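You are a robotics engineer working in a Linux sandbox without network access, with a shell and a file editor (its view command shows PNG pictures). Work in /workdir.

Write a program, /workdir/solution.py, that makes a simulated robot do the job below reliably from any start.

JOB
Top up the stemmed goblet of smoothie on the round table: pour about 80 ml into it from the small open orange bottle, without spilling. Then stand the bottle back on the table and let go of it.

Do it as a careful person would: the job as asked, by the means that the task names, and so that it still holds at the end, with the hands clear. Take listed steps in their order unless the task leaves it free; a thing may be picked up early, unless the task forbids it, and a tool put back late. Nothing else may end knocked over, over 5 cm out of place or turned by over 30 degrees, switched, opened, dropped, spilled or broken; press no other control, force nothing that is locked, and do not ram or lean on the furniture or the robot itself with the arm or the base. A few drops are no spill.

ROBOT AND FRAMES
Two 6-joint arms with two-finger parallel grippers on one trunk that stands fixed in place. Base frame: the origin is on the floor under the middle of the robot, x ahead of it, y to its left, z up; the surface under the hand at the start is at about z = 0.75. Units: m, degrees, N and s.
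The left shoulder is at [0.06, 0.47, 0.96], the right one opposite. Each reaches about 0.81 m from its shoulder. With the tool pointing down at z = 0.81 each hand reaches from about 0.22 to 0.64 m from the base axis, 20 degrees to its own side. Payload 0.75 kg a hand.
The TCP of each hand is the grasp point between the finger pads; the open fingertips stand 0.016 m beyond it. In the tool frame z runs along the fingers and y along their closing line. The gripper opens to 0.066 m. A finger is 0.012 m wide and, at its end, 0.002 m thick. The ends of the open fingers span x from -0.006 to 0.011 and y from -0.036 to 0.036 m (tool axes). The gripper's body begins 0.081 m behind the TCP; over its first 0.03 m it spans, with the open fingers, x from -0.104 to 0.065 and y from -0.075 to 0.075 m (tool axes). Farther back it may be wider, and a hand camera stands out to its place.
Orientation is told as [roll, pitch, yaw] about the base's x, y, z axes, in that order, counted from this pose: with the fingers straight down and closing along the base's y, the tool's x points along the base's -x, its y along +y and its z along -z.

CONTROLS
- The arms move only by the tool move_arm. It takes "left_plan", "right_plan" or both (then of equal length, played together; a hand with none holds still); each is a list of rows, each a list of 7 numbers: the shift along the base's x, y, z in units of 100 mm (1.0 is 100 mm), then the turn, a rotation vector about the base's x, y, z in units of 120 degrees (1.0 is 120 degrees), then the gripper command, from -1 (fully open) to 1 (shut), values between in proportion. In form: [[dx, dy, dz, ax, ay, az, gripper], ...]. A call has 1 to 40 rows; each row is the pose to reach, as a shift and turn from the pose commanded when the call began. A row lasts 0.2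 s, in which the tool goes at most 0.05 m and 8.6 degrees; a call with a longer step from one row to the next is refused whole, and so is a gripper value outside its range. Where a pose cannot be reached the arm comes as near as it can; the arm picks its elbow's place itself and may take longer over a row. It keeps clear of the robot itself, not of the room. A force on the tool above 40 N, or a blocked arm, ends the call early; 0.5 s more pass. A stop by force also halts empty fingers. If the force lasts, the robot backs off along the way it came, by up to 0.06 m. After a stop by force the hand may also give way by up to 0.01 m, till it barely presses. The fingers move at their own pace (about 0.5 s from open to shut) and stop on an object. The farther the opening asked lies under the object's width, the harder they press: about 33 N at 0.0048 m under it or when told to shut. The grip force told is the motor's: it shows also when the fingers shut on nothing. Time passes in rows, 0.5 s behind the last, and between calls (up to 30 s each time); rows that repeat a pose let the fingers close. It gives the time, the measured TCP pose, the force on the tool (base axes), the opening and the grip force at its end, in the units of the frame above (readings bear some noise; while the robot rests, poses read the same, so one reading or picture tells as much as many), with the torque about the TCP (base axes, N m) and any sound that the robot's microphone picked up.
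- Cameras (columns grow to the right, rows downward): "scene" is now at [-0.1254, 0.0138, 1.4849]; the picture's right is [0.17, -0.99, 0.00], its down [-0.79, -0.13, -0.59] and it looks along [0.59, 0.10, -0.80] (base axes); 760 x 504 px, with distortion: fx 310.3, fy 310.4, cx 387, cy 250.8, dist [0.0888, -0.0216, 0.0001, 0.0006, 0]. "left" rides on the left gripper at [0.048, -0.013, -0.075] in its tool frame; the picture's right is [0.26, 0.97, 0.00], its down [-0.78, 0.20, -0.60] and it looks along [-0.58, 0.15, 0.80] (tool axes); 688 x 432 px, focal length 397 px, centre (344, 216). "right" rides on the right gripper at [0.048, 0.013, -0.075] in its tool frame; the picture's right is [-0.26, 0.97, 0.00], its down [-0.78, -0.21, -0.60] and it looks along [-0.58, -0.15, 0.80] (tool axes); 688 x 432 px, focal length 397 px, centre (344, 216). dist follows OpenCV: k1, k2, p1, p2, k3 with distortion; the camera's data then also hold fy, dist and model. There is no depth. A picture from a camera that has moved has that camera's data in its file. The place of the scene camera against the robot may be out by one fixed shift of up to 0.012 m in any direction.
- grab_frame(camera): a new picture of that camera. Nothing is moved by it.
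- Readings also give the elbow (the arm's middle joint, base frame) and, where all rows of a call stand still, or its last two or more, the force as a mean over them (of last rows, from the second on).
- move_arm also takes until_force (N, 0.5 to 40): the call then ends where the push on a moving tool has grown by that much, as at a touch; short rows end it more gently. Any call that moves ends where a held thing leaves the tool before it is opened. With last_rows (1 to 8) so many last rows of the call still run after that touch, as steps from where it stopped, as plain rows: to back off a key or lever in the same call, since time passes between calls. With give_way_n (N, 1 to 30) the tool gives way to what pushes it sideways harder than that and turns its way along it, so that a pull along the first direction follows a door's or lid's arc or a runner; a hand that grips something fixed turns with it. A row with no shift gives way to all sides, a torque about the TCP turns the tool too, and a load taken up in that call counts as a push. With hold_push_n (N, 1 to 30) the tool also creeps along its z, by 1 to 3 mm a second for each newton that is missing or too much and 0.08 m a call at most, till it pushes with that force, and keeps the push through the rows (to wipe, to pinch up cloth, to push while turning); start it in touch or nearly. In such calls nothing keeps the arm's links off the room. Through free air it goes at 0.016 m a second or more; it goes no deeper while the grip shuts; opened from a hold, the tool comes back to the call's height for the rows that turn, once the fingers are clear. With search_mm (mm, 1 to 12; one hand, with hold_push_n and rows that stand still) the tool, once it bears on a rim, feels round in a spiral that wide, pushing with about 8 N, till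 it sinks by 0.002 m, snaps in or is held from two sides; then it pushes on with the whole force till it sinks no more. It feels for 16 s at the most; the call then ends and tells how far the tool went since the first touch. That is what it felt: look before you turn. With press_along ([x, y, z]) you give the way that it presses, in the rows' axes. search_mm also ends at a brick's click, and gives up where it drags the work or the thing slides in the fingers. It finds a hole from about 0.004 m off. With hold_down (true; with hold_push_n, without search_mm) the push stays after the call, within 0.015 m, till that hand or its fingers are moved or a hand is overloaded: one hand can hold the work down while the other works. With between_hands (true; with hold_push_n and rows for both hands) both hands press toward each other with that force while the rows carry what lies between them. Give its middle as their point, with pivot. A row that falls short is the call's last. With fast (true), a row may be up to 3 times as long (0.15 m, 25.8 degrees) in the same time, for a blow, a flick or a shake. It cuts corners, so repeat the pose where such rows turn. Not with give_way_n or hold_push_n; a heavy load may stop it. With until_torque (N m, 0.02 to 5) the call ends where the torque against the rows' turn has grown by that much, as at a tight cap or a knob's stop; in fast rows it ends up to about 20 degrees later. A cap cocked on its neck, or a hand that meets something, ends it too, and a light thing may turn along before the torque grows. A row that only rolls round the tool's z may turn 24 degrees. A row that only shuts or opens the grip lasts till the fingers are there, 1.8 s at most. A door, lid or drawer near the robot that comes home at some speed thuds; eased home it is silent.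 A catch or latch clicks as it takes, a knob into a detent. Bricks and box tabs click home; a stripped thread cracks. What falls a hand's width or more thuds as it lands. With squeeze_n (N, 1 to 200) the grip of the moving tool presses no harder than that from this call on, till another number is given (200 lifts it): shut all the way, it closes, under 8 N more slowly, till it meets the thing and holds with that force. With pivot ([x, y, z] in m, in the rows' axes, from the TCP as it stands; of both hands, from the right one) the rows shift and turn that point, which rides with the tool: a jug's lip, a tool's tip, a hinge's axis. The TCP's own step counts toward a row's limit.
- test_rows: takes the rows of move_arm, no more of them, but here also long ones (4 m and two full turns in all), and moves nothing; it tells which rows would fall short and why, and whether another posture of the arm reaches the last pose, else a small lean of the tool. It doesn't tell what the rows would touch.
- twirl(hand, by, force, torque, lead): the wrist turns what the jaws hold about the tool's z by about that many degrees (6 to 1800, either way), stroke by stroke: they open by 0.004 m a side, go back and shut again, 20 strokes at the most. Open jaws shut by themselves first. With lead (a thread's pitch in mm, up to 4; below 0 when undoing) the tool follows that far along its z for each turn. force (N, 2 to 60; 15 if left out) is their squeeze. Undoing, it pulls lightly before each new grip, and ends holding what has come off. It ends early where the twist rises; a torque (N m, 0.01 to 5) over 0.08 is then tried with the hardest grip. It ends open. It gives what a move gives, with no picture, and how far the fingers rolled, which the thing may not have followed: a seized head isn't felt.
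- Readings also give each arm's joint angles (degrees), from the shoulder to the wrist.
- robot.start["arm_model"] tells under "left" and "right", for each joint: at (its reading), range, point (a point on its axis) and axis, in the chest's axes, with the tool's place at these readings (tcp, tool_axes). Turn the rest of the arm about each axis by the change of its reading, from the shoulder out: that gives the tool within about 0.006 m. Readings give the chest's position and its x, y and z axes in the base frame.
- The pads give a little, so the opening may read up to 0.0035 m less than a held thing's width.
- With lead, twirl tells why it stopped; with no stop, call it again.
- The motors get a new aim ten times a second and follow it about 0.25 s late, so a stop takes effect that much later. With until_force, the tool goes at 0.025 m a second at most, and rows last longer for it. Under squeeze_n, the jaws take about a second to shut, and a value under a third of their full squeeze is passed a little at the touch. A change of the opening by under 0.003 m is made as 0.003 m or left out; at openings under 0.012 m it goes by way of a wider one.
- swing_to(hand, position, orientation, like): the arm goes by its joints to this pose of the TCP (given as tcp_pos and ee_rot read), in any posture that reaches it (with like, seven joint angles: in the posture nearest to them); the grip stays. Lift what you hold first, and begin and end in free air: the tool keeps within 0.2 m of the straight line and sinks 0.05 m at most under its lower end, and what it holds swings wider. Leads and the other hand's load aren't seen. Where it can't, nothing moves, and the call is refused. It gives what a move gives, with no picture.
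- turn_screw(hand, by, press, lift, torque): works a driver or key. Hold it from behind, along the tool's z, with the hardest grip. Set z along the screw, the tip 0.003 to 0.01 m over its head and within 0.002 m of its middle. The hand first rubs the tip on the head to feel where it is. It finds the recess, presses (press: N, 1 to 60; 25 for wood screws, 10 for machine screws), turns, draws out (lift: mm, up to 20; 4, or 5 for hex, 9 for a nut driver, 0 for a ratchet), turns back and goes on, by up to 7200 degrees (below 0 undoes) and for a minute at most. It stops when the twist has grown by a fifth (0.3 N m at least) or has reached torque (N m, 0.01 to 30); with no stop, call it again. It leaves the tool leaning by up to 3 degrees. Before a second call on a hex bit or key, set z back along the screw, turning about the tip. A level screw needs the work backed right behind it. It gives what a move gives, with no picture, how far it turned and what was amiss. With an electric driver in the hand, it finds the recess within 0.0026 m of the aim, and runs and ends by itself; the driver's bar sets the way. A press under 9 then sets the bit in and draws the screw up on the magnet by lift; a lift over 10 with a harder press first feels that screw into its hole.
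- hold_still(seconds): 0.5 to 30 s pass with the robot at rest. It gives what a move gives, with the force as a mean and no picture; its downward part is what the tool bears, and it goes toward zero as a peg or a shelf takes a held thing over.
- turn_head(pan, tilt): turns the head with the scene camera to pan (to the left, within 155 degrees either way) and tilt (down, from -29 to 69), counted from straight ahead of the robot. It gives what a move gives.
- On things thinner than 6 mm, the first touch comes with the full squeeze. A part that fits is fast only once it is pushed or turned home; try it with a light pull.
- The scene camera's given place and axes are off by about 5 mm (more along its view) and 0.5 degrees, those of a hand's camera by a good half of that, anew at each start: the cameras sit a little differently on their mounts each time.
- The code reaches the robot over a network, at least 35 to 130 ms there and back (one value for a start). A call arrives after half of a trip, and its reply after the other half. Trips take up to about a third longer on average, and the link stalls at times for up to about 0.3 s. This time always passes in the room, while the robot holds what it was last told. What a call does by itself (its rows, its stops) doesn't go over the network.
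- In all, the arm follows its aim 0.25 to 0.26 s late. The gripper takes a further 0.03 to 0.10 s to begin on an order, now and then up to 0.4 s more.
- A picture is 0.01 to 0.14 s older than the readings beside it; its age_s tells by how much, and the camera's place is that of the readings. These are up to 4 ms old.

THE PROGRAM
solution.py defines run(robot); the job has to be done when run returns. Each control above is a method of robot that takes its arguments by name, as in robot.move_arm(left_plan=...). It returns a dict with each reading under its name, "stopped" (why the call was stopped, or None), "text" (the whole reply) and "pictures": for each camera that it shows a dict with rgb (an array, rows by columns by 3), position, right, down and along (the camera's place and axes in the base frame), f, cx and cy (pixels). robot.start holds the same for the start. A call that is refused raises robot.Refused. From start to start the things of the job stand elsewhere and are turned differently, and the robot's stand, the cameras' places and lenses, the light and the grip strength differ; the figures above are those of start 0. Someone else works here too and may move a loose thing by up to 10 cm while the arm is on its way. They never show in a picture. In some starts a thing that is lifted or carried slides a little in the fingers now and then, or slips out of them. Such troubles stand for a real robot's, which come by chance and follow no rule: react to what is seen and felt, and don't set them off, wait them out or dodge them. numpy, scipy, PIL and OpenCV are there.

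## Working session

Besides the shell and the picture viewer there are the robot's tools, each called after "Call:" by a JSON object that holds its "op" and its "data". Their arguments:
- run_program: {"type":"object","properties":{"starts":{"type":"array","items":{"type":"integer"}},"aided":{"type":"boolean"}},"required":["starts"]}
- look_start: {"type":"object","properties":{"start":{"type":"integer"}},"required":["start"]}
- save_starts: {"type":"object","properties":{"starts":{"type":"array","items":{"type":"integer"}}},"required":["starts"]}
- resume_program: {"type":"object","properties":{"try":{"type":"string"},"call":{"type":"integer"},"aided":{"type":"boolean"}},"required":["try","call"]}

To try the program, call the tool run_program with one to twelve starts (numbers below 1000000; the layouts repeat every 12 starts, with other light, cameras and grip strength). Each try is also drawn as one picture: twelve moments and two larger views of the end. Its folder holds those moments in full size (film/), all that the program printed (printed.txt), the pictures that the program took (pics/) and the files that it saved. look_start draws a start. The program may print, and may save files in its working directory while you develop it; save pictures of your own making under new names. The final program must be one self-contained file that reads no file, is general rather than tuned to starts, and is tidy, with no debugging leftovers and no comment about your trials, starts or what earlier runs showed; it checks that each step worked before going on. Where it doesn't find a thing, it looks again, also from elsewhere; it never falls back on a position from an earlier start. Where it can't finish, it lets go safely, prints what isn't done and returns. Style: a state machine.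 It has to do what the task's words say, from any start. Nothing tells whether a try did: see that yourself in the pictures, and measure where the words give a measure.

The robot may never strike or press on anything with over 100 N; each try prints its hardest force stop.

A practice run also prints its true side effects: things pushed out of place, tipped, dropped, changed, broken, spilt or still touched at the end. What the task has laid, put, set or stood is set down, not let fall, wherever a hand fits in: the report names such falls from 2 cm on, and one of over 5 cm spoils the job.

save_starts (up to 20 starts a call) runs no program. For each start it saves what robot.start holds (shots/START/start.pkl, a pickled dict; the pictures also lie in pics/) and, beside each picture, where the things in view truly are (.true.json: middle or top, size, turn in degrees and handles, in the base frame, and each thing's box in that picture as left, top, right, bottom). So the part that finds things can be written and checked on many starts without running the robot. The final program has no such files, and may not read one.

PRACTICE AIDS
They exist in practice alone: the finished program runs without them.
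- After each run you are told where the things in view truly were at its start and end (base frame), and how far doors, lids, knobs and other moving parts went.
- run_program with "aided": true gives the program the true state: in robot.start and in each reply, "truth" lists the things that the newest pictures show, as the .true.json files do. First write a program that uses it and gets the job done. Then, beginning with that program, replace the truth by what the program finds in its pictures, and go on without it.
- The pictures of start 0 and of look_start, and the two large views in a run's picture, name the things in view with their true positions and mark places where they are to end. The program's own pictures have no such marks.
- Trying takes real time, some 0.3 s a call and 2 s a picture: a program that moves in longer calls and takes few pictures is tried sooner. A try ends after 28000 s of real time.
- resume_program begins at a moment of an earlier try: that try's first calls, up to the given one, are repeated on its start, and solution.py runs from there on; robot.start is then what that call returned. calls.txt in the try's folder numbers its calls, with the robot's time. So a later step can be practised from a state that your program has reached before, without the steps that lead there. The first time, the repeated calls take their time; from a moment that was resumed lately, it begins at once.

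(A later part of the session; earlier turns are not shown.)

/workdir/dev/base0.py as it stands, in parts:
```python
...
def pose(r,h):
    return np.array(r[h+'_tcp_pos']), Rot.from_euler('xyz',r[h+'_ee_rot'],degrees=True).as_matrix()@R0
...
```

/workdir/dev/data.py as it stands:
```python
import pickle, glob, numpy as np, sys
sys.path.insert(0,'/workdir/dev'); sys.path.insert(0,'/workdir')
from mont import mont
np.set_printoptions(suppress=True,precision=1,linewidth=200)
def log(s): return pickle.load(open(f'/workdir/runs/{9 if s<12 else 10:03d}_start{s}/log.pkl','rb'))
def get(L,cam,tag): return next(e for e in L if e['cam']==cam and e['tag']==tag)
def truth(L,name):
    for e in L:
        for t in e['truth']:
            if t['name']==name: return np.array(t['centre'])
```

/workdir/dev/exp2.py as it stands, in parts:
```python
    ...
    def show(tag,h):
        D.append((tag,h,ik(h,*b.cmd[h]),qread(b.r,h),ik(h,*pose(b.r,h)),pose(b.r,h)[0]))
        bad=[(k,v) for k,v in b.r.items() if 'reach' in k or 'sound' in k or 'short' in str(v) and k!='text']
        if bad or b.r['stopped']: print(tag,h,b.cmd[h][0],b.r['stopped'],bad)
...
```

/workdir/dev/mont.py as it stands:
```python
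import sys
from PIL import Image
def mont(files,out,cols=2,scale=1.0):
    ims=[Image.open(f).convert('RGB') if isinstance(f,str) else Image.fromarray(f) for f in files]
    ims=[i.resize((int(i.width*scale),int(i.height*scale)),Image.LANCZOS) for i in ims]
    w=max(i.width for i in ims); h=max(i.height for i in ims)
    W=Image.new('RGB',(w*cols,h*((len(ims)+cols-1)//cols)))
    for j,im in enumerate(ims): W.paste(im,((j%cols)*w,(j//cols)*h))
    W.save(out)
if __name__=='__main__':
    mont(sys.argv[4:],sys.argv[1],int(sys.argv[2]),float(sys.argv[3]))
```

```bash
mkdir -p /workdir/src; cd /workdir; cat > src/00_head.py <<'EOF'
"""Top up the goblet with about 80 ml from the bottle, then stand the bottle back.

The right hand takes the bottle from the side, guided by its own camera, and
pours by rolling its wrist. The left hand only carries a camera: it lines the
bottle's lip up with the goblet and reads the level of the smoothie.
Lengths are in metres, angles in degrees, volumes in millilitres.
"""
import warnings
from collections import namedtuple

import cv2
import numpy as np
from scipy.spatial.transform import Rotation

UP = np.array([0.0, 0.0, 1.0])
TABLE_Z = 0.75

# The robot.
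SHOULDER = {"left": np.array([0.06, 0.47, 0.96]), "right": np.array([0.06, -0.47, 0.96])}
UPPER_ARM, FOREARM, HAND, ELBOW_OFFSET = 0.3059, 0.3, 0.2, 11.31
FINGERS_DOWN = np.diag([-1.0, 1.0, -1.0])
FINGER_FACE = np.array([[0.0175, -0.014], [0.0075, 0.016], [-0.0024, 0.016], [-0.0057, -0.006]])  # tool x, z

# The bottle: heights above its foot, and radii.
BOTTLE_HEIGHTS = [0.0, 0.005, 0.085, 0.0935, 0.108, 0.122, 0.126, 0.148]
BOTTLE_RADII = [0.024, 0.028, 0.028, 0.0262, 0.0215, 0.0175, 0.0165, 0.0165]
BOTTLE_TOP, BOTTLE_RADIUS, LIP_RADIUS = 0.148, 0.028, 0.016
LABEL_FOOT, LABEL_TOP = 0.0115, 0.083
COLLAR_HEIGHT, COLLAR_RADIUS = 0.1322, 0.0197

# The goblet: heights above its foot, and radii.
GOBLET_TOP, RIM_RADIUS, FOOT_RADIUS, GOBLET_RADIUS = 0.170, 0.032, 0.033, 0.041
BOWL_HEIGHTS = [0.055, 0.06, 0.07, 0.08, 0.09, 0.10, 0.11, 0.12, 0.13, 0.15, 0.17]
BOWL_RADII = [0.0, 0.015, 0.027, 0.034, 0.0375, 0.039, 0.039, 0.0385, 0.0375, 0.035, 0.031]


# ---------------------------------------------------------------- geometry

def unit(v):
    return v / np.maximum(np.linalg.norm(v, axis=-1, keepdims=True), 1e-12)


def dot(a, b):
    return np.sum(a * b, axis=-1, keepdims=True)


def flat(v):
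    return v * [1.0, 1.0, 0.0]


def angle_between(a, b):
    return float(np.degrees(np.arccos(np.clip(unit(a) @ unit(b), -1, 1))))


def turn(axis, degrees):
    return Rotation.from_euler(axis, degrees, degrees=True).as_matrix()


def turn_onto(a, b):
    """The shortest rotation that takes direction a to direction b."""
    return Rotation.from_rotvec(unit(np.cross(a, b)) * angle_between(a, b), degrees=True).as_matrix()


def rotation_vector(matrix):
    return Rotation.from_matrix(matrix).as_rotvec(degrees=True)


def euler_angles(order, matrix):
    with warnings.catch_warnings():
        warnings.simplefilter("ignore")  # at gimbal lock any of the solutions will do
        return Rotation.from_matrix(matrix).as_euler(order, degrees=True)


class Pose(namedtuple("Pose", "at axes")):
    """A tool pose: the TCP, and the tool's axes as columns."""

    def shifted(self, by):
        return Pose(self.at + by, self.axes)


class Thing(namedtuple("Thing", "foot axis")):
    """A round thing: the middle of its foot and its axis. Both may be stacks of guesses."""

    def point(self, height):
        return self.foot + height * self.axis

    def seen_from(self, pose):
        return Thing((self.foot - pose.at) @ pose.axes, self.axis @ pose.axes)

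    def carried_by(self, pose):
        return Thing(pose.at + self.foot @ pose.axes.T, self.axis @ pose.axes.T)


EOF
cat > src/10_view.py <<'EOF'
# ---------------------------------------------------------------- pictures

LIGHT, YELLOW, RED = 0, 1, 2


class View:
    """A picture with its camera. Colours are logarithms (G, G/B, R/G), so that their
    differences don't depend on exposure or colour cast; hidden places read as NaN."""

    def __init__(self, picture):
        self.origin = np.array(picture["position"], float)
        self.axes = np.array([picture[key] for key in ("right", "down", "along")], float)
        self.focal = np.array([picture["f"], picture.get("fy", picture["f"])])
        self.centre = np.array([picture["cx"], picture["cy"]]) - 0.5
        self.distortion = picture.get("dist")
        red, green, blue = np.log(np.asarray(picture["rgb"], np.float32) + 12).transpose(2, 0, 1)
        self.colours = np.dstack([green, green - blue, red - green])
        self.hidden = np.zeros(green.shape, np.uint8)
        self.blurred = {}

    def pixels(self, points):
        local = (points - self.origin) @ self.axes.T
        depth = np.maximum(local[..., 2], 1e-3)
        x, y = local[..., 0] / depth, local[..., 1] / depth
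        if self.distortion is not None:
            k1, k2, p1, p2, k3 = self.distortion
            r2 = np.minimum(x * x + y * y, 3.0)
            gain = 1 + r2 * (k1 + r2 * (k2 + r2 * k3))
            x, y = (x * gain + 2 * p1 * x * y + p2 * (r2 + 2 * x * x),
                    y * gain + 2 * p2 * x * y + p1 * (r2 + 2 * y * y))
        return np.stack([x, y], axis=-1) * self.focal + self.centre

    def hide(self, points):
        """Leave out what lies within the outline of these points."""
        hull = cv2.convexHull(np.clip(self.pixels(points), -5000, 5000).astype(np.int32).reshape(-1, 2))
        cv2.fillConvexPoly(self.hidden, hull, 1)
        cv2.polylines(self.hidden, [hull], True, 1, 7)
        self.blurred = {}

    def colour(self, points, blur):
        if blur not in self.blurred:
            shown = (1.0 - self.hidden[..., None]).astype(np.float32)
            weight = cv2.GaussianBlur(shown, (0, 0), blur)[..., None]
            image = cv2.GaussianBlur(self.colours * shown, (0, 0), blur) / np.maximum(weight, 1e-6)
            image[self.hidden > 0] = np.nan
            self.blurred[blur] = image
        where = np.clip(self.pixels(points), -9, 9999).astype(np.float32)
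        values = cv2.remap(self.blurred[blur], where.reshape(-1, where.shape[-2], 2), None, cv2.INTER_LINEAR,
                           borderMode=cv2.BORDER_CONSTANT, borderValue=(np.nan,) * 3)
        return values.reshape(points.shape)

    def sides(self, points, tangents, blur, gap=0.0):
        """The colours to the left and right of a curve, facing along its tangents."""
        rays = points - self.origin
        reach = gap + (1.0 + 1.2 * blur) * np.sqrt(dot(rays, rays)) / self.focal[0]
        step = unit(np.cross(tangents, rays)) * reach
        return self.colour(points + step, blur), self.colour(points - step, blur)

    def facing(self, thing):
        """Directions square to a thing's axis: toward the camera, and to the camera's right."""
        toward = self.origin - thing.foot
        toward = toward - dot(toward, thing.axis) * thing.axis
        return unit(toward), np.cross(thing.axis, unit(toward)), np.sqrt(dot(toward, toward))

    def ring(self, thing, height, radius, angles):
        """Points and tangents of a circle round a thing; angle 0 is nearest to the camera."""
        toward, right, _ = self.facing(thing)
        cos, sin = np.cos(np.radians(angles))[:, None], np.sin(np.radians(angles))[:, None]
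        return thing.point(height) + radius * (cos * toward + sin * right), cos * right - sin * toward

    def flanks(self, thing, heights, radii):
        """Points and tangents of a thing's two side outlines, with its inside to their left."""
        toward, right, distance = self.facing(thing)
        slopes = np.gradient(radii, heights)[:, None]
        heights, radii = heights[:, None], radii[:, None]
        above = dot(self.origin - thing.foot, thing.axis) - heights
        cos = np.clip((radii + slopes * above) / distance, -0.99, 0.99)
        points, tangents = [], []
        for side in (1, -1):
            outward = cos * toward + side * np.sqrt(1 - cos ** 2) * right
            points.append(thing.point(heights) + radii * outward)
            tangents.append(side * (thing.axis + slopes * outward))
        return np.concatenate(points, axis=-2), np.concatenate(tangents, axis=-2)


def support(contrast, scale, unseen=0.25):
    """How well a curve's contrasts bear a guess out, from -1 to 1."""
    return np.mean(np.nan_to_num(contrast / (np.abs(contrast) + scale), nan=unseen), axis=-1)


def best_fit(score, spread, blurs, tries=1500, rounds=30, crowd=48):
    """Maximise score(offsets, blur) within +-spread by differential evolution, from coarse to fine."""
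    random = np.random.default_rng(0)
    spread = np.asarray(spread, float)
    offsets = random.triangular(-1, 0, 1, (tries, len(spread))) * spread
    for blur in blurs:
        scores = score(offsets, blur)
        for _ in range(rounds):
            order = np.argsort(-scores)[:crowd]
            offsets, scores = offsets[order], scores[order]
            a, b = offsets[random.integers(crowd, size=(2, crowd))]
            leaders = offsets[random.integers(crowd // 4, size=crowd)]
            trials = np.clip(offsets + random.uniform(0.3, 0.9, (crowd, 1)) * (leaders - offsets + a - b),
                             -spread, spread)
            results = score(trials, blur)
            better = results > scores
            offsets[better], scores[better] = trials[better], results[better]
    return offsets[np.argmax(scores)], float(np.max(scores))


def varied(thing, offsets, pivot):
    """A thing shifted by offsets[0:3] and leant by offsets[3:5] about the point at height pivot."""
    across = unit(np.cross(thing.axis, np.eye(3)[np.argmin(np.abs(thing.axis))]))
    lean = np.radians(offsets[..., 3:5]) @ np.array([across, np.cross(thing.axis, across)])
    axis = unit(thing.axis + lean)
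    return Thing(thing.point(pivot) + offsets[..., :3] - pivot * axis, axis)


def finger_face(side, opening):
    return np.insert(FINGER_FACE, 1, side * opening / 2, axis=1)


def hide_fingers(view, pose, opening):
    for side in (1, -1):
        face = finger_face(side, opening)
        face[[0, 3]] += (face[[0, 3]] - face[[1, 2]]) * [[1.3], [2.2]]
        back = face + np.outer([0.025, 0.002, 0.002, 0.025], [0, side, 0])
        view.hide(pose.at + np.vstack([face, back]) @ pose.axes.T)


def fit_camera_mount(view, pose, opening):
    """How far a hand camera sits off its told place (tool axes), by where the fingertips show."""
    points, tangents = [], []
    for side in (1, -1):
        face = finger_face(side, opening)[::side]
        for a, b in zip(face, face[1:]):
            points += [a + share * (b - a) for share in np.linspace(0.1, 0.9, 9)]
            tangents += [b - a] * 9
    points, tangents = np.array(points), np.array(tangents) @ pose.axes.T

    def score(offsets, blur):
        inside, outside = view.sides(pose.at + (points - offsets[:, None]) @ pose.axes.T, tangents, blur)
        return support((outside - inside) @ [1.0, 0.0, 1.0], 0.6, unseen=0.0)

    return best_fit(score, [0.008] * 3, (3.0, 0.8), tries=600, rounds=15)


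EOF
cat > src/20_things.py <<'EOF'
# ---------------------------------------------------------------- the things in the pictures

def bottle_evidence(view, bottle, blur):
    """Support for a bottle from its outline, its shoulder, the label's orange top band and the yellow collar."""
    heights = np.linspace(0.008, LABEL_TOP, 20)
    inside, outside = view.sides(*view.flanks(bottle, heights, np.full(20, BOTTLE_RADIUS)), blur)
    change = inside - outside
    change[..., YELLOW] = np.maximum(change[..., YELLOW], -0.15)
    body = support(np.sqrt(change ** 2 @ [0.5, 1.0, 1.0]), 0.25)

    heights = np.linspace(0.088, 0.122, 10)
    points, tangents = view.flanks(bottle, heights, np.interp(heights, BOTTLE_HEIGHTS, BOTTLE_RADII))
    change = view.colour(points, blur) - view.sides(points, tangents, blur)[1]
    shoulder = support(np.linalg.norm(change, axis=-1), 0.15)

    points, _ = view.ring(bottle, LABEL_TOP - 0.003, BOTTLE_RADIUS, np.linspace(-65, 65, 18))
    band = support(view.colour(points, blur)[..., YELLOW] - view.usual[YELLOW] - 0.15, 0.3)

    points, tangents = view.ring(bottle, COLLAR_HEIGHT, COLLAR_RADIUS, np.linspace(-88, 88, 24))
    beside = np.maximum(*view.sides(points, tangents, blur, gap=0.0018))
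    collar = support((view.colour(points, blur) - beside)[..., YELLOW], 0.3, unseen=0.15)
    return body, shoulder, band, collar


def fit_bottle(view, guess, shift, lean, blurs=(3.0, 1.5, 0.8), tries=3000):
    """The bottle near a guess in a close view, and how well it fits."""
    spread = np.array([*np.broadcast_to(shift, 3), lean, lean])

    def score(offsets, blur):
        parts = bottle_evidence(view, varied(guess, offsets[:, None], LABEL_TOP), blur)
        return np.array([0.45, 0.1, 0.15, 0.3]) @ parts - 0.02 * np.mean((offsets / spread) ** 2, axis=1)

    offsets, quality = best_fit(score, spread, blurs, tries)
    return varied(guess, offsets, LABEL_TOP), quality


EOF
sed -i 's/^        self.hidden = np.zeros(green.shape, np.uint8)/        self.usual = np.median(self.colours[::4, ::4], axis=(0, 1))\n&/' src/10_view.py
cat >> dev/data.py <<'EOF'
import cv2, time
for _f in sorted(glob.glob('/workdir/src/*.py')): exec(compile(open(_f).read(),_f,'exec'))
def rpose(r,h): return Pose(np.array(r[h+'_tcp_pos']),turn('xyz',r[h+'_ee_rot'])@FINGERS_DOWN)
def draw(im,view,P,c=(0,255,0),k=1):
    for u in view.pixels(P).reshape(-1,2):
        if np.all(np.abs(u)<5000): cv2.circle(im,tuple(int(round(x)) for x in ((u+.5)*k-.5)),1,c,-1)
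def draw_bottle(im,view,b,k=1,c=(0,255,0)):
    h=np.linspace(0.005,0.146,24); draw(im,view,view.flanks(b,h,np.interp(h,BOTTLE_HEIGHTS,BOTTLE_RADII))[0],c,k)
    for hh,r in ((LABEL_TOP,0.028),(COLLAR_HEIGHT,COLLAR_RADIUS),(0.148,0.0165)): draw(im,view,view.ring(b,hh,r,np.linspace(-90,90,12))[0],(0,100,255),k)
EOF
cat > dev/t1.py <<'EOF'
from data import *
ims=[]
for s in range(24):
    L=log(s); B=truth(L,'smoothie bottle'); out=[]
    for tag in ('far','near'):
        e=get(L,'right',tag); v=View(e['pic']); P=rpose(e['r'],'right'); t=time.time()
        m,qm=fit_camera_mount(v,P,0.0662); v.origin=v.origin+P.axes@m; hide_fingers(v,P,0.066)
        g=Thing(B-[0,0,0.074],UP); b,q=fit_bottle(v,g,[0.04,0.04,0.025],9)
        out+=[m*1000,round(qm,2),'|',(b.point(0.075)-g.point(0.075))*1000,np.degrees(b.axis[:2]),round(q,2),'||']
        if (tag=='near')==bool(s%2):
            im=e['pic']['rgb'].copy(); im[v.hidden>0,2]=120; draw_bottle(im,v,b); ims.append(np.ascontiguousarray(im[0:340,190:540]))
    print(s,*out,round(time.time()-t,2))
mont(ims,'/tmp/m.png',6,0.75)
EOF
python3 dev/t1.py
```

```text
0 [-1.8 -3.2  2. ] 0.48 | [-9.8  3.9  3. ] [1.7 0.7] 0.68 || [-1.8 -3.1  2.1] 0.54 | [-10.    8.7   8.4] [ 2.6 -0.6] 0.57 || 0.27
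1 [-2.3  3.  -2.1] 0.35 | [-0.9 22.9 -6.6] [4.  2.9] 0.51 || [-2.   2.7 -2.5] 0.41 | [-3.3 27.8  0.3] [ 2.3 -8.8] 0.46 || 0.27
2 [ 1.   0.3 -3.8] 0.51 | [-8.6 15.8 16.9] [ 2.5 -1.5] 0.5 || [ 1.   0.5 -3.7] 0.54 | [-10.1  14.1  16.9] [-0.6 -4.5] 0.49 || 0.26
3 [ 1.6 -1.3  1.2] 0.49 | [-5.1 14.5  7.9] [-1.2  3.5] 0.51 || [ 1.1 -0.7  1.8] 0.59 | [-2.4 15.3 11.4] [-6.4 -2.7] 0.49 || 0.26
4 [ 1.  -1.1 -2.1] 0.52 | [14.6 13.1 10.1] [3.2 1. ] 0.51 || [ 1.  -1.4 -2.3] 0.58 | [5.5 2.5 7.6] [-1.5 -1.7] 0.56 || 0.27
5 [-3.4 -2.5  6.4] 0.46 | [-2.3  8.9 -9.7] [-0.   1.8] 0.65 || [-1.9 -1.1  3.3] 0.57 | [-5.9  7.8 -3.8] [0.3 2.6] 0.53 || 0.27
6 [-4.6 -0.5  8. ] 0.36 | [-0.1 11.9 -6.8] [3.6 2.8] 0.54 || [ 0.7 -2.7  0.3] 0.53 | [-0.2  7.7 -1.3] [-1.  -0.1] 0.5 || 0.27
7 [0.8 0.  0.4] 0.42 | [2.  2.9 1.9] [2.6 0.4] 0.55 || [0.5 0.4 1.8] 0.45 | [4.9 6.4 3.8] [-2.2 -2.7] 0.53 || 0.27
8 [-2.6 -3.9 -1.8] 0.57 | [-3.5 27.5 -9.5] [-1.4  5.3] 0.48 || [-2.7 -3.4 -1.6] 0.55 | [-3.4 28.1 -3.9] [-3.   0.5] 0.42 || 0.27
9 [ 0.2 -0.1 -3.6] 0.51 | [ 36.  -21.9  16.1] [ 1.1 -8.9] 0.52 || [ 0.4 -0.3 -3.4] 0.56 | [ 32.3 -29.   17.8] [ 0.5 -4.6] 0.46 || 0.28
10 [-0.2 -1.8 -1.8] 0.51 | [-14.9  18.8  10.7] [-1.1  0.3] 0.51 || [-0.4 -2.  -2.1] 0.57 | [-14.8  17.7  12.7] [-4.8 -2.9] 0.46 || 0.27
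11 [-2.5  4.7  2.1] 0.42 | [17.6 18.4  2.3] [-0.6  4.2] 0.61 || [-2.8  4.9  3.7] 0.51 | [10.2 13.5  2.9] [-5.  -2.4] 0.57 || 0.28
12 [-1.5 -0.5  1.1] 0.54 | [-8.1 12.6  5.2] [ 2.3 -1. ] 0.66 || [-1.4 -0.4  1.3] 0.59 | [-9.8  8.5  7.3] [ 2.4 -2.6] 0.58 || 0.28
13 [ 1.6 -3.1 -0.8] 0.41 | [ -8.   10.2 -10.2] [6.9 4.8] 0.57 || [ 1.2 -3.4 -0.2] 0.38 | [-9.9 14.9 -5.9] [5.4 0.3] 0.52 || 0.28
14 [ 0.9  3.5 -4.4] 0.35 | [-10.3  11.9  15. ] [ 2.4 -1.6] 0.48 || [ 0.9  3.3 -3.5] 0.41 | [-11.9  10.4  15.1] [ 2.1 -1.9] 0.48 || 0.28
15 [ 1.   0.3 -3.5] 0.39 | [-5.4 15.1  5.5] [-1.9  4. ] 0.52 || [ 1.   0.2 -4.1] 0.55 | [-1.  17.5 14.1] [-4.9 -0.6] 0.52 || 0.28
16 [ 0.2 -0.1  0.2] 0.51 | [ 2.5 -0.8  3.3] [0.4 0.1] 0.51 || [-0.2 -0.1  0.1] 0.51 | [4.9 1.9 6.1] [-1.9 -2.2] 0.52 || 0.29
17 [-0.5 -3.5  3.1] 0.49 | [ -0.8  17.2 -10. ] [-0.1  1.2] 0.62 || [ 1.7 -0.5 -2.9] 0.51 | [-5.3  9.  -4.3] [0.  1.3] 0.54 || 0.27
18 [-0.8 -1.5 -2.5] 0.45 | [-0.8  6.7 -2.7] [4.8 4. ] 0.5 || [-0.7 -1.3 -0.9] 0.6 | [-1.1  7.2  1. ] [2.1 2.7] 0.49 || 0.29
19 [-0.5  0.5 -4.4] 0.47 | [ 3.7  2.3 -1.1] [1.8 0.5] 0.53 || [-0.1  1.  -5.3] 0.48 | [6.1 6.8 3.8] [-2.3 -3.1] 0.53 || 0.27
20 [-0.3 -2.1 -1.3] 0.56 | [  0.8  34.5 -10. ] [-2.6  5.5] 0.46 || [-0.4 -2.2 -1.2] 0.53 | [-2.2 29.5 -2.8] [-2.9 -0.7] 0.43 || 0.27
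21 [ 0.7 -1.4 -2.8] 0.43 | [ 39.6 -20.7  17.4] [ 2.5 -8.2] 0.5 || [ 0.2 -1.5 -2.2] 0.51 | [ 39.8 -23.3  23.8] [-2.1 -7.8] 0.51 || 0.27
22 [-2.2  1.7  1.7] 0.46 | [-3.9 32.8 17.5] [-1.2 -1.8] 0.53 || [-1.8  1.5  1.9] 0.53 | [-14.8  17.8  12.2] [-5.1 -2.8] 0.48 || 0.28
23 [ 0.9  2.3 -7.8] 0.41 | [ 7.2  9.2 -3.6] [-3.5  1.3] 0.57 || [ 0.4  2.6 -6.2] 0.52 | [ 8.1 10.1  0.4] [-3.4  1. ] 0.55 || 0.28
```

View /tmp/m.png

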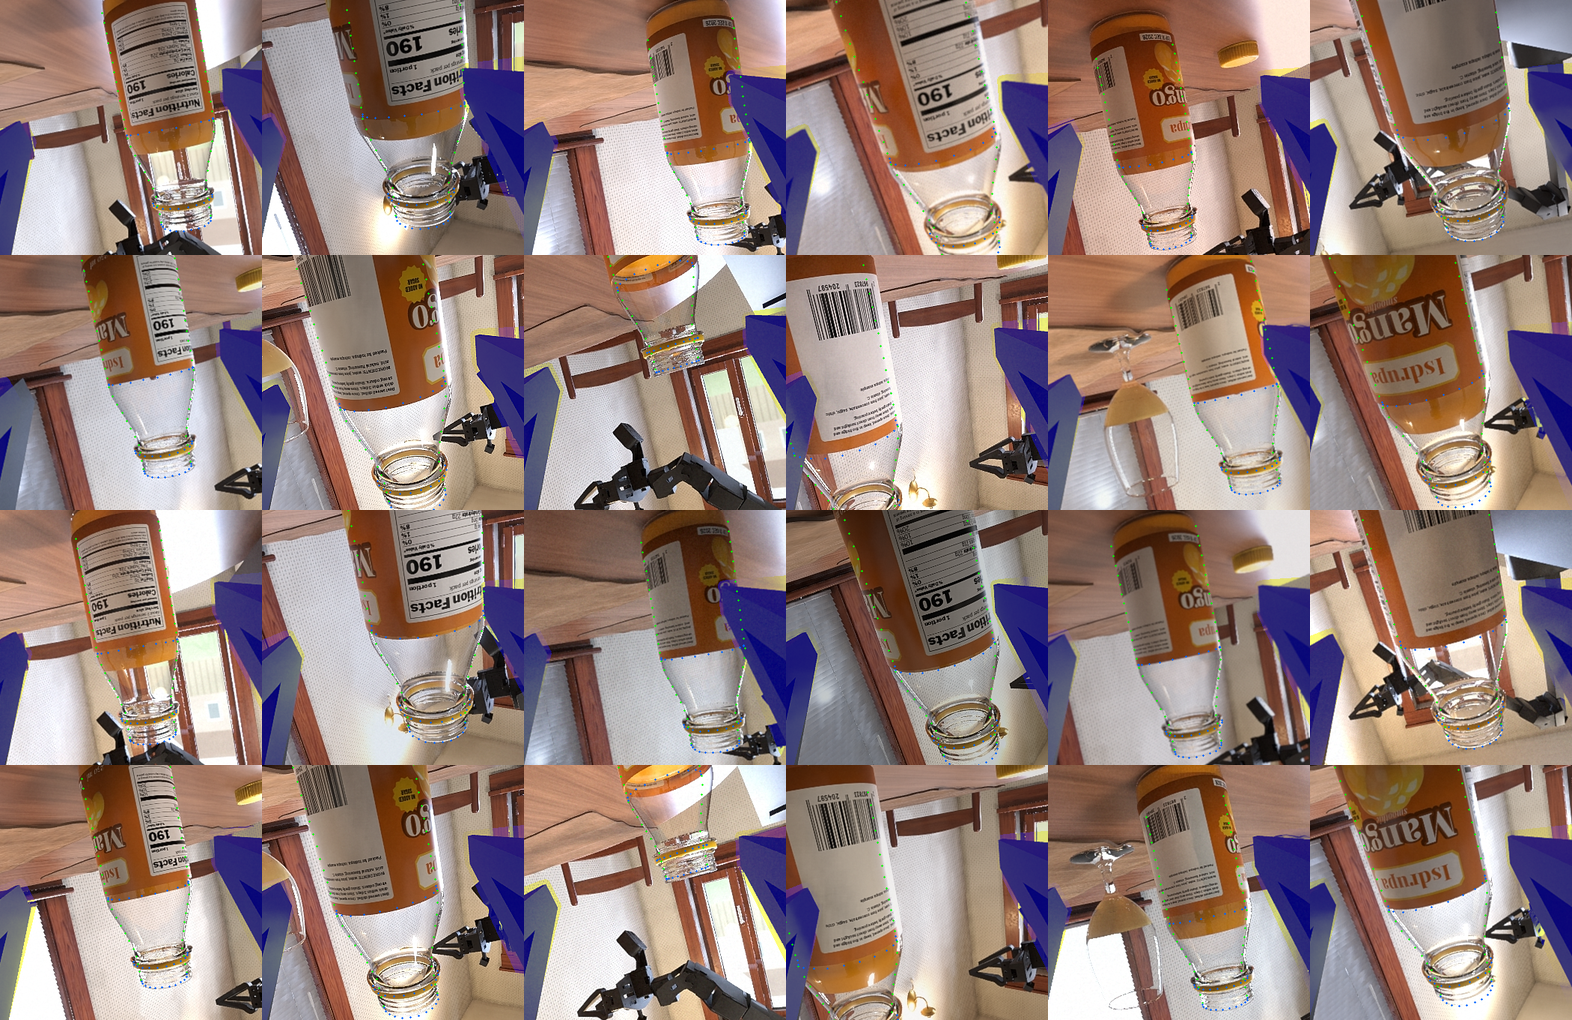

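```bash
cd /workdir; python3 - <<'EOF'
s=open('src/10_view.py').read()
a=s.index("def best_fit"); e=s.index("def varied")
s=s[:a]+'''def best_fit(score, spread, blurs, groups=4, rounds=25, crowd=32):
    """Maximise score(offsets, blur) within +-spread, from coarse to fine. Separate groups of guesses
    evolve side by side (differential evolution), so that one false edge can't draw them all."""
    random = np.random.default_rng(0)
    spread = np.asarray(spread, float)
    group = np.arange(groups)[:, None]
    offsets = random.triangular(-1, 0, 1, (groups, 10 * crowd, len(spread))) * spread
    for blur in blurs:
        scores = score(offsets.reshape(-1, len(spread)), blur).reshape(groups, -1)
        for done in range(rounds):
            order = np.argsort(-scores)[:, :crowd]
            offsets, scores = offsets[group, order], scores[group, order]
            a, b = offsets[group, random.integers(crowd, size=(2, groups, crowd))]
            leaders = offsets[group, random.integers(crowd // 4, size=(groups, crowd))]
            trials = offsets + random.uniform(0.4, 1.0, (groups, crowd, 1)) * (leaders - offsets + a - b)
            if done < 3:
                trials += random.normal(0, 0.01 * blur, trials.shape) * spread
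            trials = np.clip(trials, -spread, spread)
            results = score(trials.reshape(-1, len(spread)), blur).reshape(groups, -1)
            better = results > scores
            if done == 0:
                better[:, crowd // 4:] = True
            offsets[better], scores[better] = trials[better], results[better]
    return offsets.reshape(-1, len(spread))[np.argmax(scores)], float(np.max(scores))


'''+s[e:]
s=s.replace("(3.0, 0.8), tries=600, rounds=15)","(2.0, 0.8), rounds=15)")
s=s.replace("return support((outside - inside) @ [1.0, 0.0, 1.0], 0.6, unseen=0.0)","return support((outside - inside) @ [1.0, 0.0, 1.0], 0.6, unseen=0.0) - 1000 * np.sum(offsets ** 2, axis=1)")
open('src/10_view.py','w').write(s)
s=open('src/20_things.py').read()
a=s.index("    points, _ = view.ring(bottle, LABEL_TOP"); e=s.index("    points, tangents = view.ring(bottle, COLLAR")
s=s[:a]+'''    toward, right, distance = view.facing(bottle)
    arc = np.arccos(np.minimum(BOTTLE_RADIUS / distance, 1)) * np.linspace(-0.8, 0.8, 15)[:, None]
    points = bottle.point(LABEL_TOP - 0.0025) + BOTTLE_RADIUS * (np.cos(arc) * toward + np.sin(arc) * right)
    below, on, above = (view.colour(points + rise * bottle.axis, blur)[..., YELLOW] for rise in (-0.005, 0, 0.004))
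    band = support(on - view.usual[YELLOW] - 0.15, 0.3) + support(on - np.minimum(below, above), 0.3)

    heights = np.linspace(0.03, LABEL_TOP - 0.002, 6)
    around = view.sides(*view.flanks(bottle, heights, np.full(6, BOTTLE_RADIUS)), blur, gap=0.001)[1]
    stray = support(np.maximum(around[..., YELLOW] - view.usual[YELLOW] - 0.3, 0), 0.2, unseen=0.0)

'''+s[e:]
s=s.replace("return body, shoulder, band, collar","return body, shoulder, band, stray, collar")
s=s.replace("[0.45, 0.1, 0.15, 0.3]","[0.4, 0.1, 0.12, -0.3, 0.35]").replace("blurs=(3.0, 1.5, 0.8), tries=3000","blurs=(3.0, 1.5, 0.8), groups=8").replace("blurs, tries)","blurs, groups)")
open('src/20_things.py','w').write(s)
s=open('dev/t1.py').read()
s=s.replace("[0.04,0.04,0.025],9)","[0.06,0.06,0.035],12); fits[s,tag]=(v.origin,b)").replace("ims=[]","ims=[]; fits={}").replace("m*1000,round(qm,2),'|',","")
s+="pickle.dump({k:(o,tuple(b)) for k,(o,b) in fits.items()},open('/tmp/fits.pkl','wb'))\n"
open('dev/t1.py','w').write(s)
EOF
python3 dev/t1.py
```

```text
0 [-9.7  4.7  3.3] [1.8 0.7] 0.73 || [-10.2   2.5   4.2] [1.8 1.1] 0.63 || 0.68
1 [-6.2 12.7 -9.2] [4.2 1.6] 0.55 || [-9.  13.1 -6.9] [3.8 1.3] 0.51 || 0.64
2 [-11.1  10.9  14.3] [ 2.5 -1.1] 0.55 || [-8.8 15.6 18. ] [-1.4 -5.6] 0.54 || 0.62
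3 [-3.  17.2  8.9] [-2.9  2.1] 0.58 || [-5.7  9.6  8.7] [-3.8  1.8] 0.55 || 0.67
4 [23.5 24.8 14.8] [ 3.6 -0.8] 0.56 || [3.4 0.  4.7] [-1.1 -2. ] 0.59 || 0.63
5 [-2.6  7.7 -9.4] [-0.1  1.6] 0.7 || [-5.9  6.4 -5.6] [0.4 0.9] 0.59 || 0.65
6 [-2.7  5.  -6.5] [3.5 2.5] 0.6 || [-0.1  7.8 -1.3] [-1.  -0.1] 0.57 || 0.71
7 [2.  2.7 2.1] [2.8 0.6] 0.61 || [4.6 6.3 4.2] [-1.  -1.5] 0.6 || 0.68
8 [-7.5  9.  -7.3] [-1.7  6.4] 0.54 || [-3.7 29.3 -4.1] [-2.7  1. ] 0.47 || 0.66
9 [ 25.3 -31.2  11.6] [ 4.8 -3. ] 0.61 || [ 37.2 -28.6  19.4] [-5.1 -3.6] 0.42 || 0.71
10 [-14.9  18.8  10.6] [-1.3 -0.1] 0.58 || [-14.5  22.4  15.1] [-3.6 -5.9] 0.53 || 0.68
11 [11.4 10.1  0.8] [-9.1 -7.6] 0.61 || [ 7.1  7.8 -0.6] [-4.   0.4] 0.6 || 0.64
12 [-8.1 11.3  4.7] [ 2.  -1.2] 0.7 || [-9.9  3.   3.9] [ 2.  -0.2] 0.63 || 0.64
13 [ -8.9   8.5 -10.6] [7.3 5.7] 0.62 || [-11.9   9.5  -8.4] [5.8 3.2] 0.59 || 0.69
14 [-9.9 12.6 14.4] [ 2.4 -1.6] 0.54 || [-11.8  10.6  14.4] [ 1.6 -2.9] 0.53 || 0.64
15 [-5.5 15.2  5.3] [-2.2  3.2] 0.58 || [-5.3  9.9  7.9] [-4.3  1.9] 0.58 || 0.67
16 [5.  1.5 4. ] [1.4 0. ] 0.58 || [4.6 1.6 5.7] [-1.8 -2.3] 0.58 || 0.72
17 [ -0.8  14.6 -10.5] [-0.1  1.6] 0.68 || [-5.4  7.2 -5.8] [0.3 0.8] 0.61 || 0.65
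18 [-1.1  5.8 -3.1] [3.6 4.4] 0.59 || [-2.3  5.8  0.1] [2.7 3.1] 0.56 || 0.66
19 [ 3.7  2.4 -1. ] [2.2 0.9] 0.59 || [6.  6.6 3.8] [-1.2 -2.2] 0.6 || 0.69
20 [-8.7 10.2 -7.4] [-1.3  5.6] 0.53 || [-2.5 30.8 -2.9] [-2.5 -0. ] 0.48 || 0.68
21 [ 42.1 -19.1  18.1] [ 1.9 -9. ] 0.54 || [ 38.4 -23.8  21.7] [-4.  -8.8] 0.57 || 0.68
22 [-13.8  19.1  11.4] [-1.8  0.2] 0.58 || [-15.   21.4  14.2] [-3.9 -5.7] 0.54 || 0.68
23 [ 5.9  8.  -4.1] [-4.4  0.9] 0.62 || [14.  14.5  0.5] [-3.7  0.7] 0.61 || 0.68
```

View /tmp/m.png

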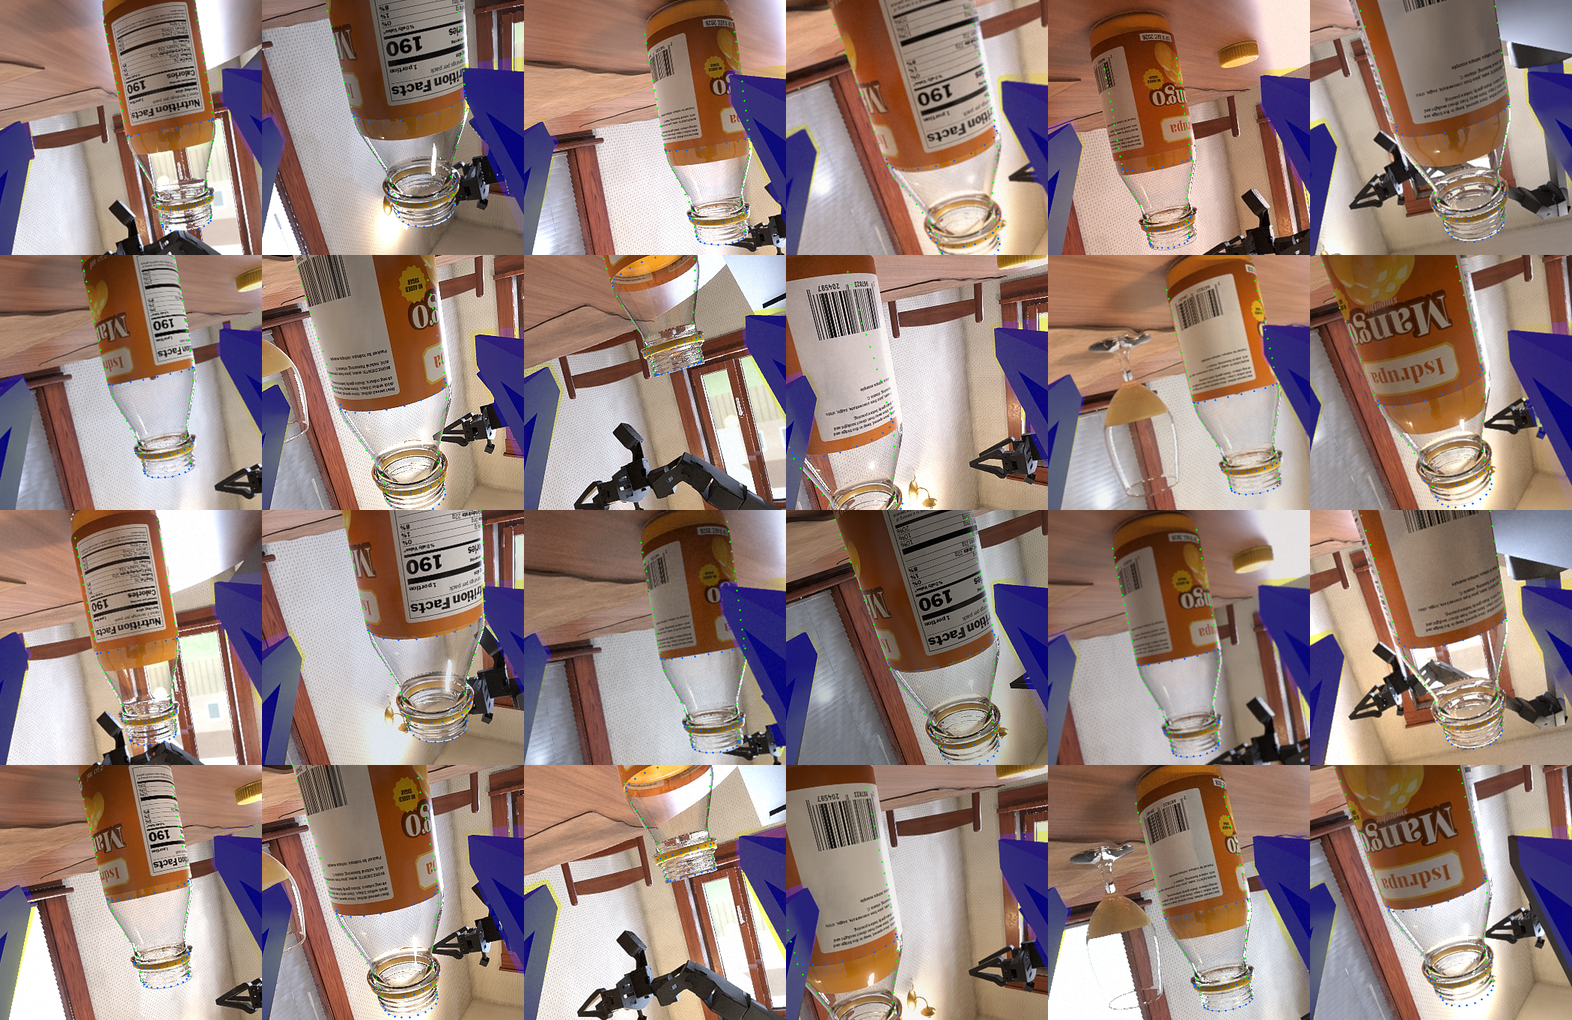

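```bash
cd /workdir; cat > src/20_things.py <<'EOF'
# ---------------------------------------------------------------- the things in the pictures

def bottle_radius(heights):
    return np.interp(heights, BOTTLE_HEIGHTS, BOTTLE_RADII)


def orange_rays(view, middle, within, count=120):
    """Sight lines through the borders of the orange patches round a point."""
    yellow = cv2.GaussianBlur(view.colours[..., YELLOW], (0, 0), 1.0) - view.usual[YELLOW]
    red = cv2.GaussianBlur(view.colours[..., RED], (0, 0), 1.0) - view.usual[RED]
    patches = ((yellow > 0.35) & (yellow > 0.15 + 0.6 * red) & (view.hidden == 0)).astype(np.uint8)
    patches = cv2.morphologyEx(patches, cv2.MORPH_OPEN, np.ones((3, 3), np.uint8))
    rows, columns = np.nonzero(patches > cv2.erode(patches, np.ones((5, 5), np.uint8)))
    rays = unit(np.c_[(np.c_[columns, rows] - view.centre) / view.focal, np.ones(len(rows))] @ view.axes)
    rays = rays[np.linalg.norm(np.cross(rays, middle - view.origin), axis=1) < within]
    return np.random.default_rng(0).permutation(rays)[:count]


def orange_covered(view, bottle, rays, blur):
    """The share of these sight lines that meet the bottle."""
    if len(rays) == 0:
        return np.zeros(len(bottle.foot))
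    start = view.origin - bottle.foot
    rise, level = dot(rays, bottle.axis), dot(start, bottle.axis)
    along = (rise * level - dot(rays, start)) / np.maximum(1 - rise ** 2, 1e-6)
    height = (level + along * rise)[..., 0]
    off = np.abs(dot(start, unit(np.cross(rays, bottle.axis))))[..., 0]
    beyond = np.maximum(off - BOTTLE_RADIUS, np.abs(height - BOTTLE_TOP / 2) - 0.7 * BOTTLE_TOP)
    return np.mean(1 / (1 + np.maximum(beyond, 0) / (0.001 * blur)), axis=-1)


def outline_support(view, bottle, blur):
    heights = np.linspace(0.008, LABEL_TOP, 20)
    inside, outside = view.sides(*view.flanks(bottle, heights, bottle_radius(heights)), blur)
    change = inside - outside
    change[..., YELLOW] = np.maximum(change[..., YELLOW], -0.15)
    clean = np.clip((view.usual[YELLOW] + 0.6 - outside[..., YELLOW]) / 0.3, 0, 1)
    return support(clean * np.sqrt(change ** 2 @ [0.5, 1.0, 1.0]), 0.15, unseen=0.45)


def shoulder_support(view, bottle, blur):
    heights = np.linspace(0.088, 0.122, 10)
    points, tangents = view.flanks(bottle, heights, bottle_radius(heights))
    change = view.colour(points, blur) - view.sides(points, tangents, blur)[1]
    return support(np.linalg.norm(change, axis=-1), 0.15, unseen=0.35)


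def band_support(view, bottle, blur):
    """The orange band along the label's top."""
    toward, right, distance = view.facing(bottle)
    arc = np.arccos(np.minimum(BOTTLE_RADIUS / distance, 1)) * np.linspace(-0.8, 0.8, 15)[:, None]
    points = bottle.point(BAND_HEIGHT) + BOTTLE_RADIUS * (np.cos(arc) * toward + np.sin(arc) * right)
    below, low, high, above = (view.colour(points + rise * BAND_WIDTH * bottle.axis, blur)[..., YELLOW]
                               for rise in (-0.7, -0.3, 0.3, 0.7))
    return (support((low + high) / 2 - view.usual[YELLOW] - 0.15, 0.3)
            + support(np.maximum(low - below, 0) + np.maximum(high - above, 0), 0.5)) / 2


def collar_support(view, bottle, blur, arc=88):
    points, tangents = view.ring(bottle, COLLAR_HEIGHT, COLLAR_RADIUS, np.linspace(-arc, arc, 26))
    beside = np.maximum(*view.sides(points, tangents, blur, gap=0.0012))
    return support((view.colour(points, blur) - beside)[..., YELLOW], 0.3, unseen=0.3)


def fit_bottle(view, guess, shift, lean, blurs=(3.0, 1.5, 0.8), groups=8):
    """The bottle near a guess in a close view from the side, and how well it fits."""
    spread = np.array([*np.broadcast_to(shift, 3), lean, lean])
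    rays = orange_rays(view, guess.point(BOTTLE_TOP / 2), BOTTLE_TOP / 2 + spread[0] / 2)

    def score(offsets, blur):
        bottle = varied(guess, offsets[:, None], LABEL_TOP)
        return (0.3 * outline_support(view, bottle, blur) + 0.1 * shoulder_support(view, bottle, blur)
                + 0.2 * band_support(view, bottle, blur) + 0.2 * collar_support(view, bottle, blur)
                + 0.2 * orange_covered(view, bottle, rays, blur) - 0.02 * np.mean((offsets / spread) ** 2, axis=1))

    offsets, quality = best_fit(score, spread, blurs, groups)
    return varied(guess, offsets, LABEL_TOP), quality


EOF
sed -i 's/^LABEL_FOOT, LABEL_TOP = .*/LABEL_TOP, BAND_HEIGHT, BAND_WIDTH = 0.083, 0.0805, 0.005/' src/00_head.py
python3 dev/t1.py; cat > dev/t2.py <<'EOF'
from data import *
import data
from scipy.optimize import minimize
F=pickle.load(open('/tmp/fits.pkl','rb')); S=[]
for (s,tag),(o,b) in F.items():
    if s%12 in (0,5,7,11,6,3,8):
        e=get(log(s),'right',tag); v=View(e['pic']); v.origin=o; hide_fingers(v,rpose(e['r'],'right'),0.066); S.append([v,Thing(*b)])
def one(b): return Thing(b.foot[None,None],b.axis[None,None])
for it in range(4):
    for name,fn in (('BAND_HEIGHT',band_support),('BAND_WIDTH',band_support),('COLLAR_HEIGHT',collar_support),('COLLAR_RADIUS',collar_support)):
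        x0=getattr(data,name); xs=x0+np.linspace(-.001,.001,11); sc=[]
        for x in xs:
            setattr(data,name,x); sc.append(np.mean([fn(v,one(b),0.8) for v,b in S]))
        setattr(data,name,xs[np.argmax(sc)]); print(name,round(xs[np.argmax(sc)],4),round(max(sc),3),end='; ')
    for i in (3,4,5):
        xs=BOTTLE_RADII[i]+np.linspace(-.001,.001,11); sc=[]
        for x in xs:
            BOTTLE_RADII[i]=x; sc.append(np.mean([shoulder_support(v,one(b),0.8) for v,b in S]))
        BOTTLE_RADII[i]=round(float(xs[np.argmax(sc)]),4)
    print(BOTTLE_RADII,max(sc))
    Q=[]
    for x in S: x[1],q=fit_bottle(x[0],x[1],0.005,3,(1.5,0.8),2); Q.append(q)
    print(np.mean(Q))
EOF
python3 dev/t2.py
```

```text
0 [-9.8  4.7  3. ] [ 1.7 -0.2] 0.74 || [-10.4   1.7   3.1] [1.7 0.3] 0.67 || 0.94
1 [ -8.9   7.8 -10.5] [4.4 2.2] 0.61 || [-8.7 13.5 -6.9] [3.2 0.4] 0.61 || 0.93
2 [-11.8  10.1  14. ] [ 1.8 -1.7] 0.61 || [-13.7   9.7  13.7] [ 1.4 -3.2] 0.61 || 0.91
3 [-5.3 14.2  7.6] [-1.3  3.5] 0.63 || [-6.1  9.6  8.8] [-3.2  2.3] 0.58 || 0.95
4 [ 2.2 -1.1  3.3] [2.  1.3] 0.61 || [3.9 0.9 6.1] [-0.6 -1.3] 0.64 || 0.92
5 [-2.6  7.3 -9.7] [-0.1  1. ] 0.72 || [-5.9  6.3 -5.8] [0.3 0.6] 0.65 || 0.93
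6 [-3.6  4.  -7. ] [2.8 2.1] 0.62 || [-9.8 -2.2 -7.8] [4.6 4. ] 0.57 || 0.96
7 [0.7 1.1 1.2] [ 2.2 -0.4] 0.64 || [-53.8 -50.1  30.9] [ 0.9 -0.7] 0.51 || 0.95
8 [-8.9  4.6 -6.7] [-2.   5.5] 0.61 || [-4.5 24.3 -4.1] [-2.5  0.8] 0.55 || 0.95
9 [ 25.2 -31.3  11.3] [ 4.5 -3.2] 0.65 || [-60.  -61.6  34.9] [ 5.4 11.6] 0.46 || 0.95
10 [-16.5  16.6   9.6] [-1.5 -0.4] 0.6 || [-58.4 -47.3  32.8] [3.1 3.2] 0.47 || 0.88
11 [17.1 18.2  2.2] [-0.3  5. ] 0.63 || [ 7.   7.9 -1. ] [-4.2  0.1] 0.63 || 0.92
12 [-8.9  4.8  2.6] [ 1.9 -0.1] 0.71 || [-9.9  2.7  3.9] [ 2.1 -0.2] 0.67 || 0.91
13 [ -9.    7.8 -11.4] [5.7 3.9] 0.64 || [-12.1   9.   -9.5] [5.4 2.6] 0.65 || 0.96
14 [-12.1   9.2  13.1] [ 1.7 -1.7] 0.61 || [-12.9   9.1  12.9] [ 1.5 -2.7] 0.61 || 0.96
15 [-8.  11.1  3.7] [-2.1  3.7] 0.63 || [-5.9  9.4  7.4] [-3.9  2.4] 0.61 || 0.94
16 [ 2.6 -0.7  3.2] [0.6 0.2] 0.62 || [10.1 13.6 14. ] [-2.7 -8.7] 0.6 || 0.95
17 [ -0.8  12.5 -11.1] [-0.3  0.8] 0.71 || [-5.3  7.4 -5.9] [0.2 0.3] 0.66 || 0.89
18 [-5.3  0.8 -5.4] [2.  1.6] 0.61 || [-3.5  4.3 -3.4] [0.6 0.2] 0.63 || 0.91
19 [ 1.6  0.6 -1.4] [1.9 0.7] 0.64 || [-2.2 -6.1 -4.3] [2.2 4.1] 0.49 || 0.9
20 [-9.1  6.9 -7. ] [-1.4  5.3] 0.6 || [-7.2  8.8 -3.9] [-3.1  0.1] 0.55 || 0.87
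21 [ 43.  -18.7  18.7] [ 3.2 -7.6] 0.58 || [-59.8 -61.6  35.1] [ 4.4 11.7] 0.46 || 0.87
22 [-16.9  15.7   9.8] [-1.7  0.1] 0.6 || [-59.7 -61.4  31. ] [-1. 11.] 0.47 || 0.89
23 [ 5.3  7.1 -4.3] [-4.8  0.1] 0.64 || [12.7 12.9 -1.3] [-3.7  0.3] 0.64 || 0.92
BAND_HEIGHT 0.0803 0.437; BAND_WIDTH 0.0056 0.439; COLLAR_HEIGHT 0.1322 0.561; COLLAR_RADIUS 0.0195 0.561; [0.024, 0.028, 0.028, 0.0264, 0.0215, 0.0165, 0.0165, 0.0165] 0.52969307
0.6466855833166892
BAND_HEIGHT 0.0803 0.449; BAND_WIDTH 0.0056 0.449; COLLAR_HEIGHT 0.1322 0.57; COLLAR_RADIUS 0.0195 0.57; [0.024, 0.028, 0.028, 0.0264, 0.0215, 0.0165, 0.0165, 0.0165] 0.56152576
0.6473415264759712
BAND_HEIGHT 0.0803 0.452; BAND_WIDTH 0.0056 0.452; COLLAR_HEIGHT 0.1322 0.571; COLLAR_RADIUS 0.0195 0.571; [0.024, 0.028, 0.028, 0.0266, 0.0213, 0.0165, 0.0165, 0.0165] 0.5615788
0.648619896509355
BAND_HEIGHT 0.0803 0.451; BAND_WIDTH 0.0056 0.451; COLLAR_HEIGHT 0.1322 0.572; COLLAR_RADIUS 0.0193 0.572; [0.024, 0.028, 0.028, 0.0266, 0.0213, 0.0165, 0.0165, 0.0165] 0.5641317
0.649941880366266
```

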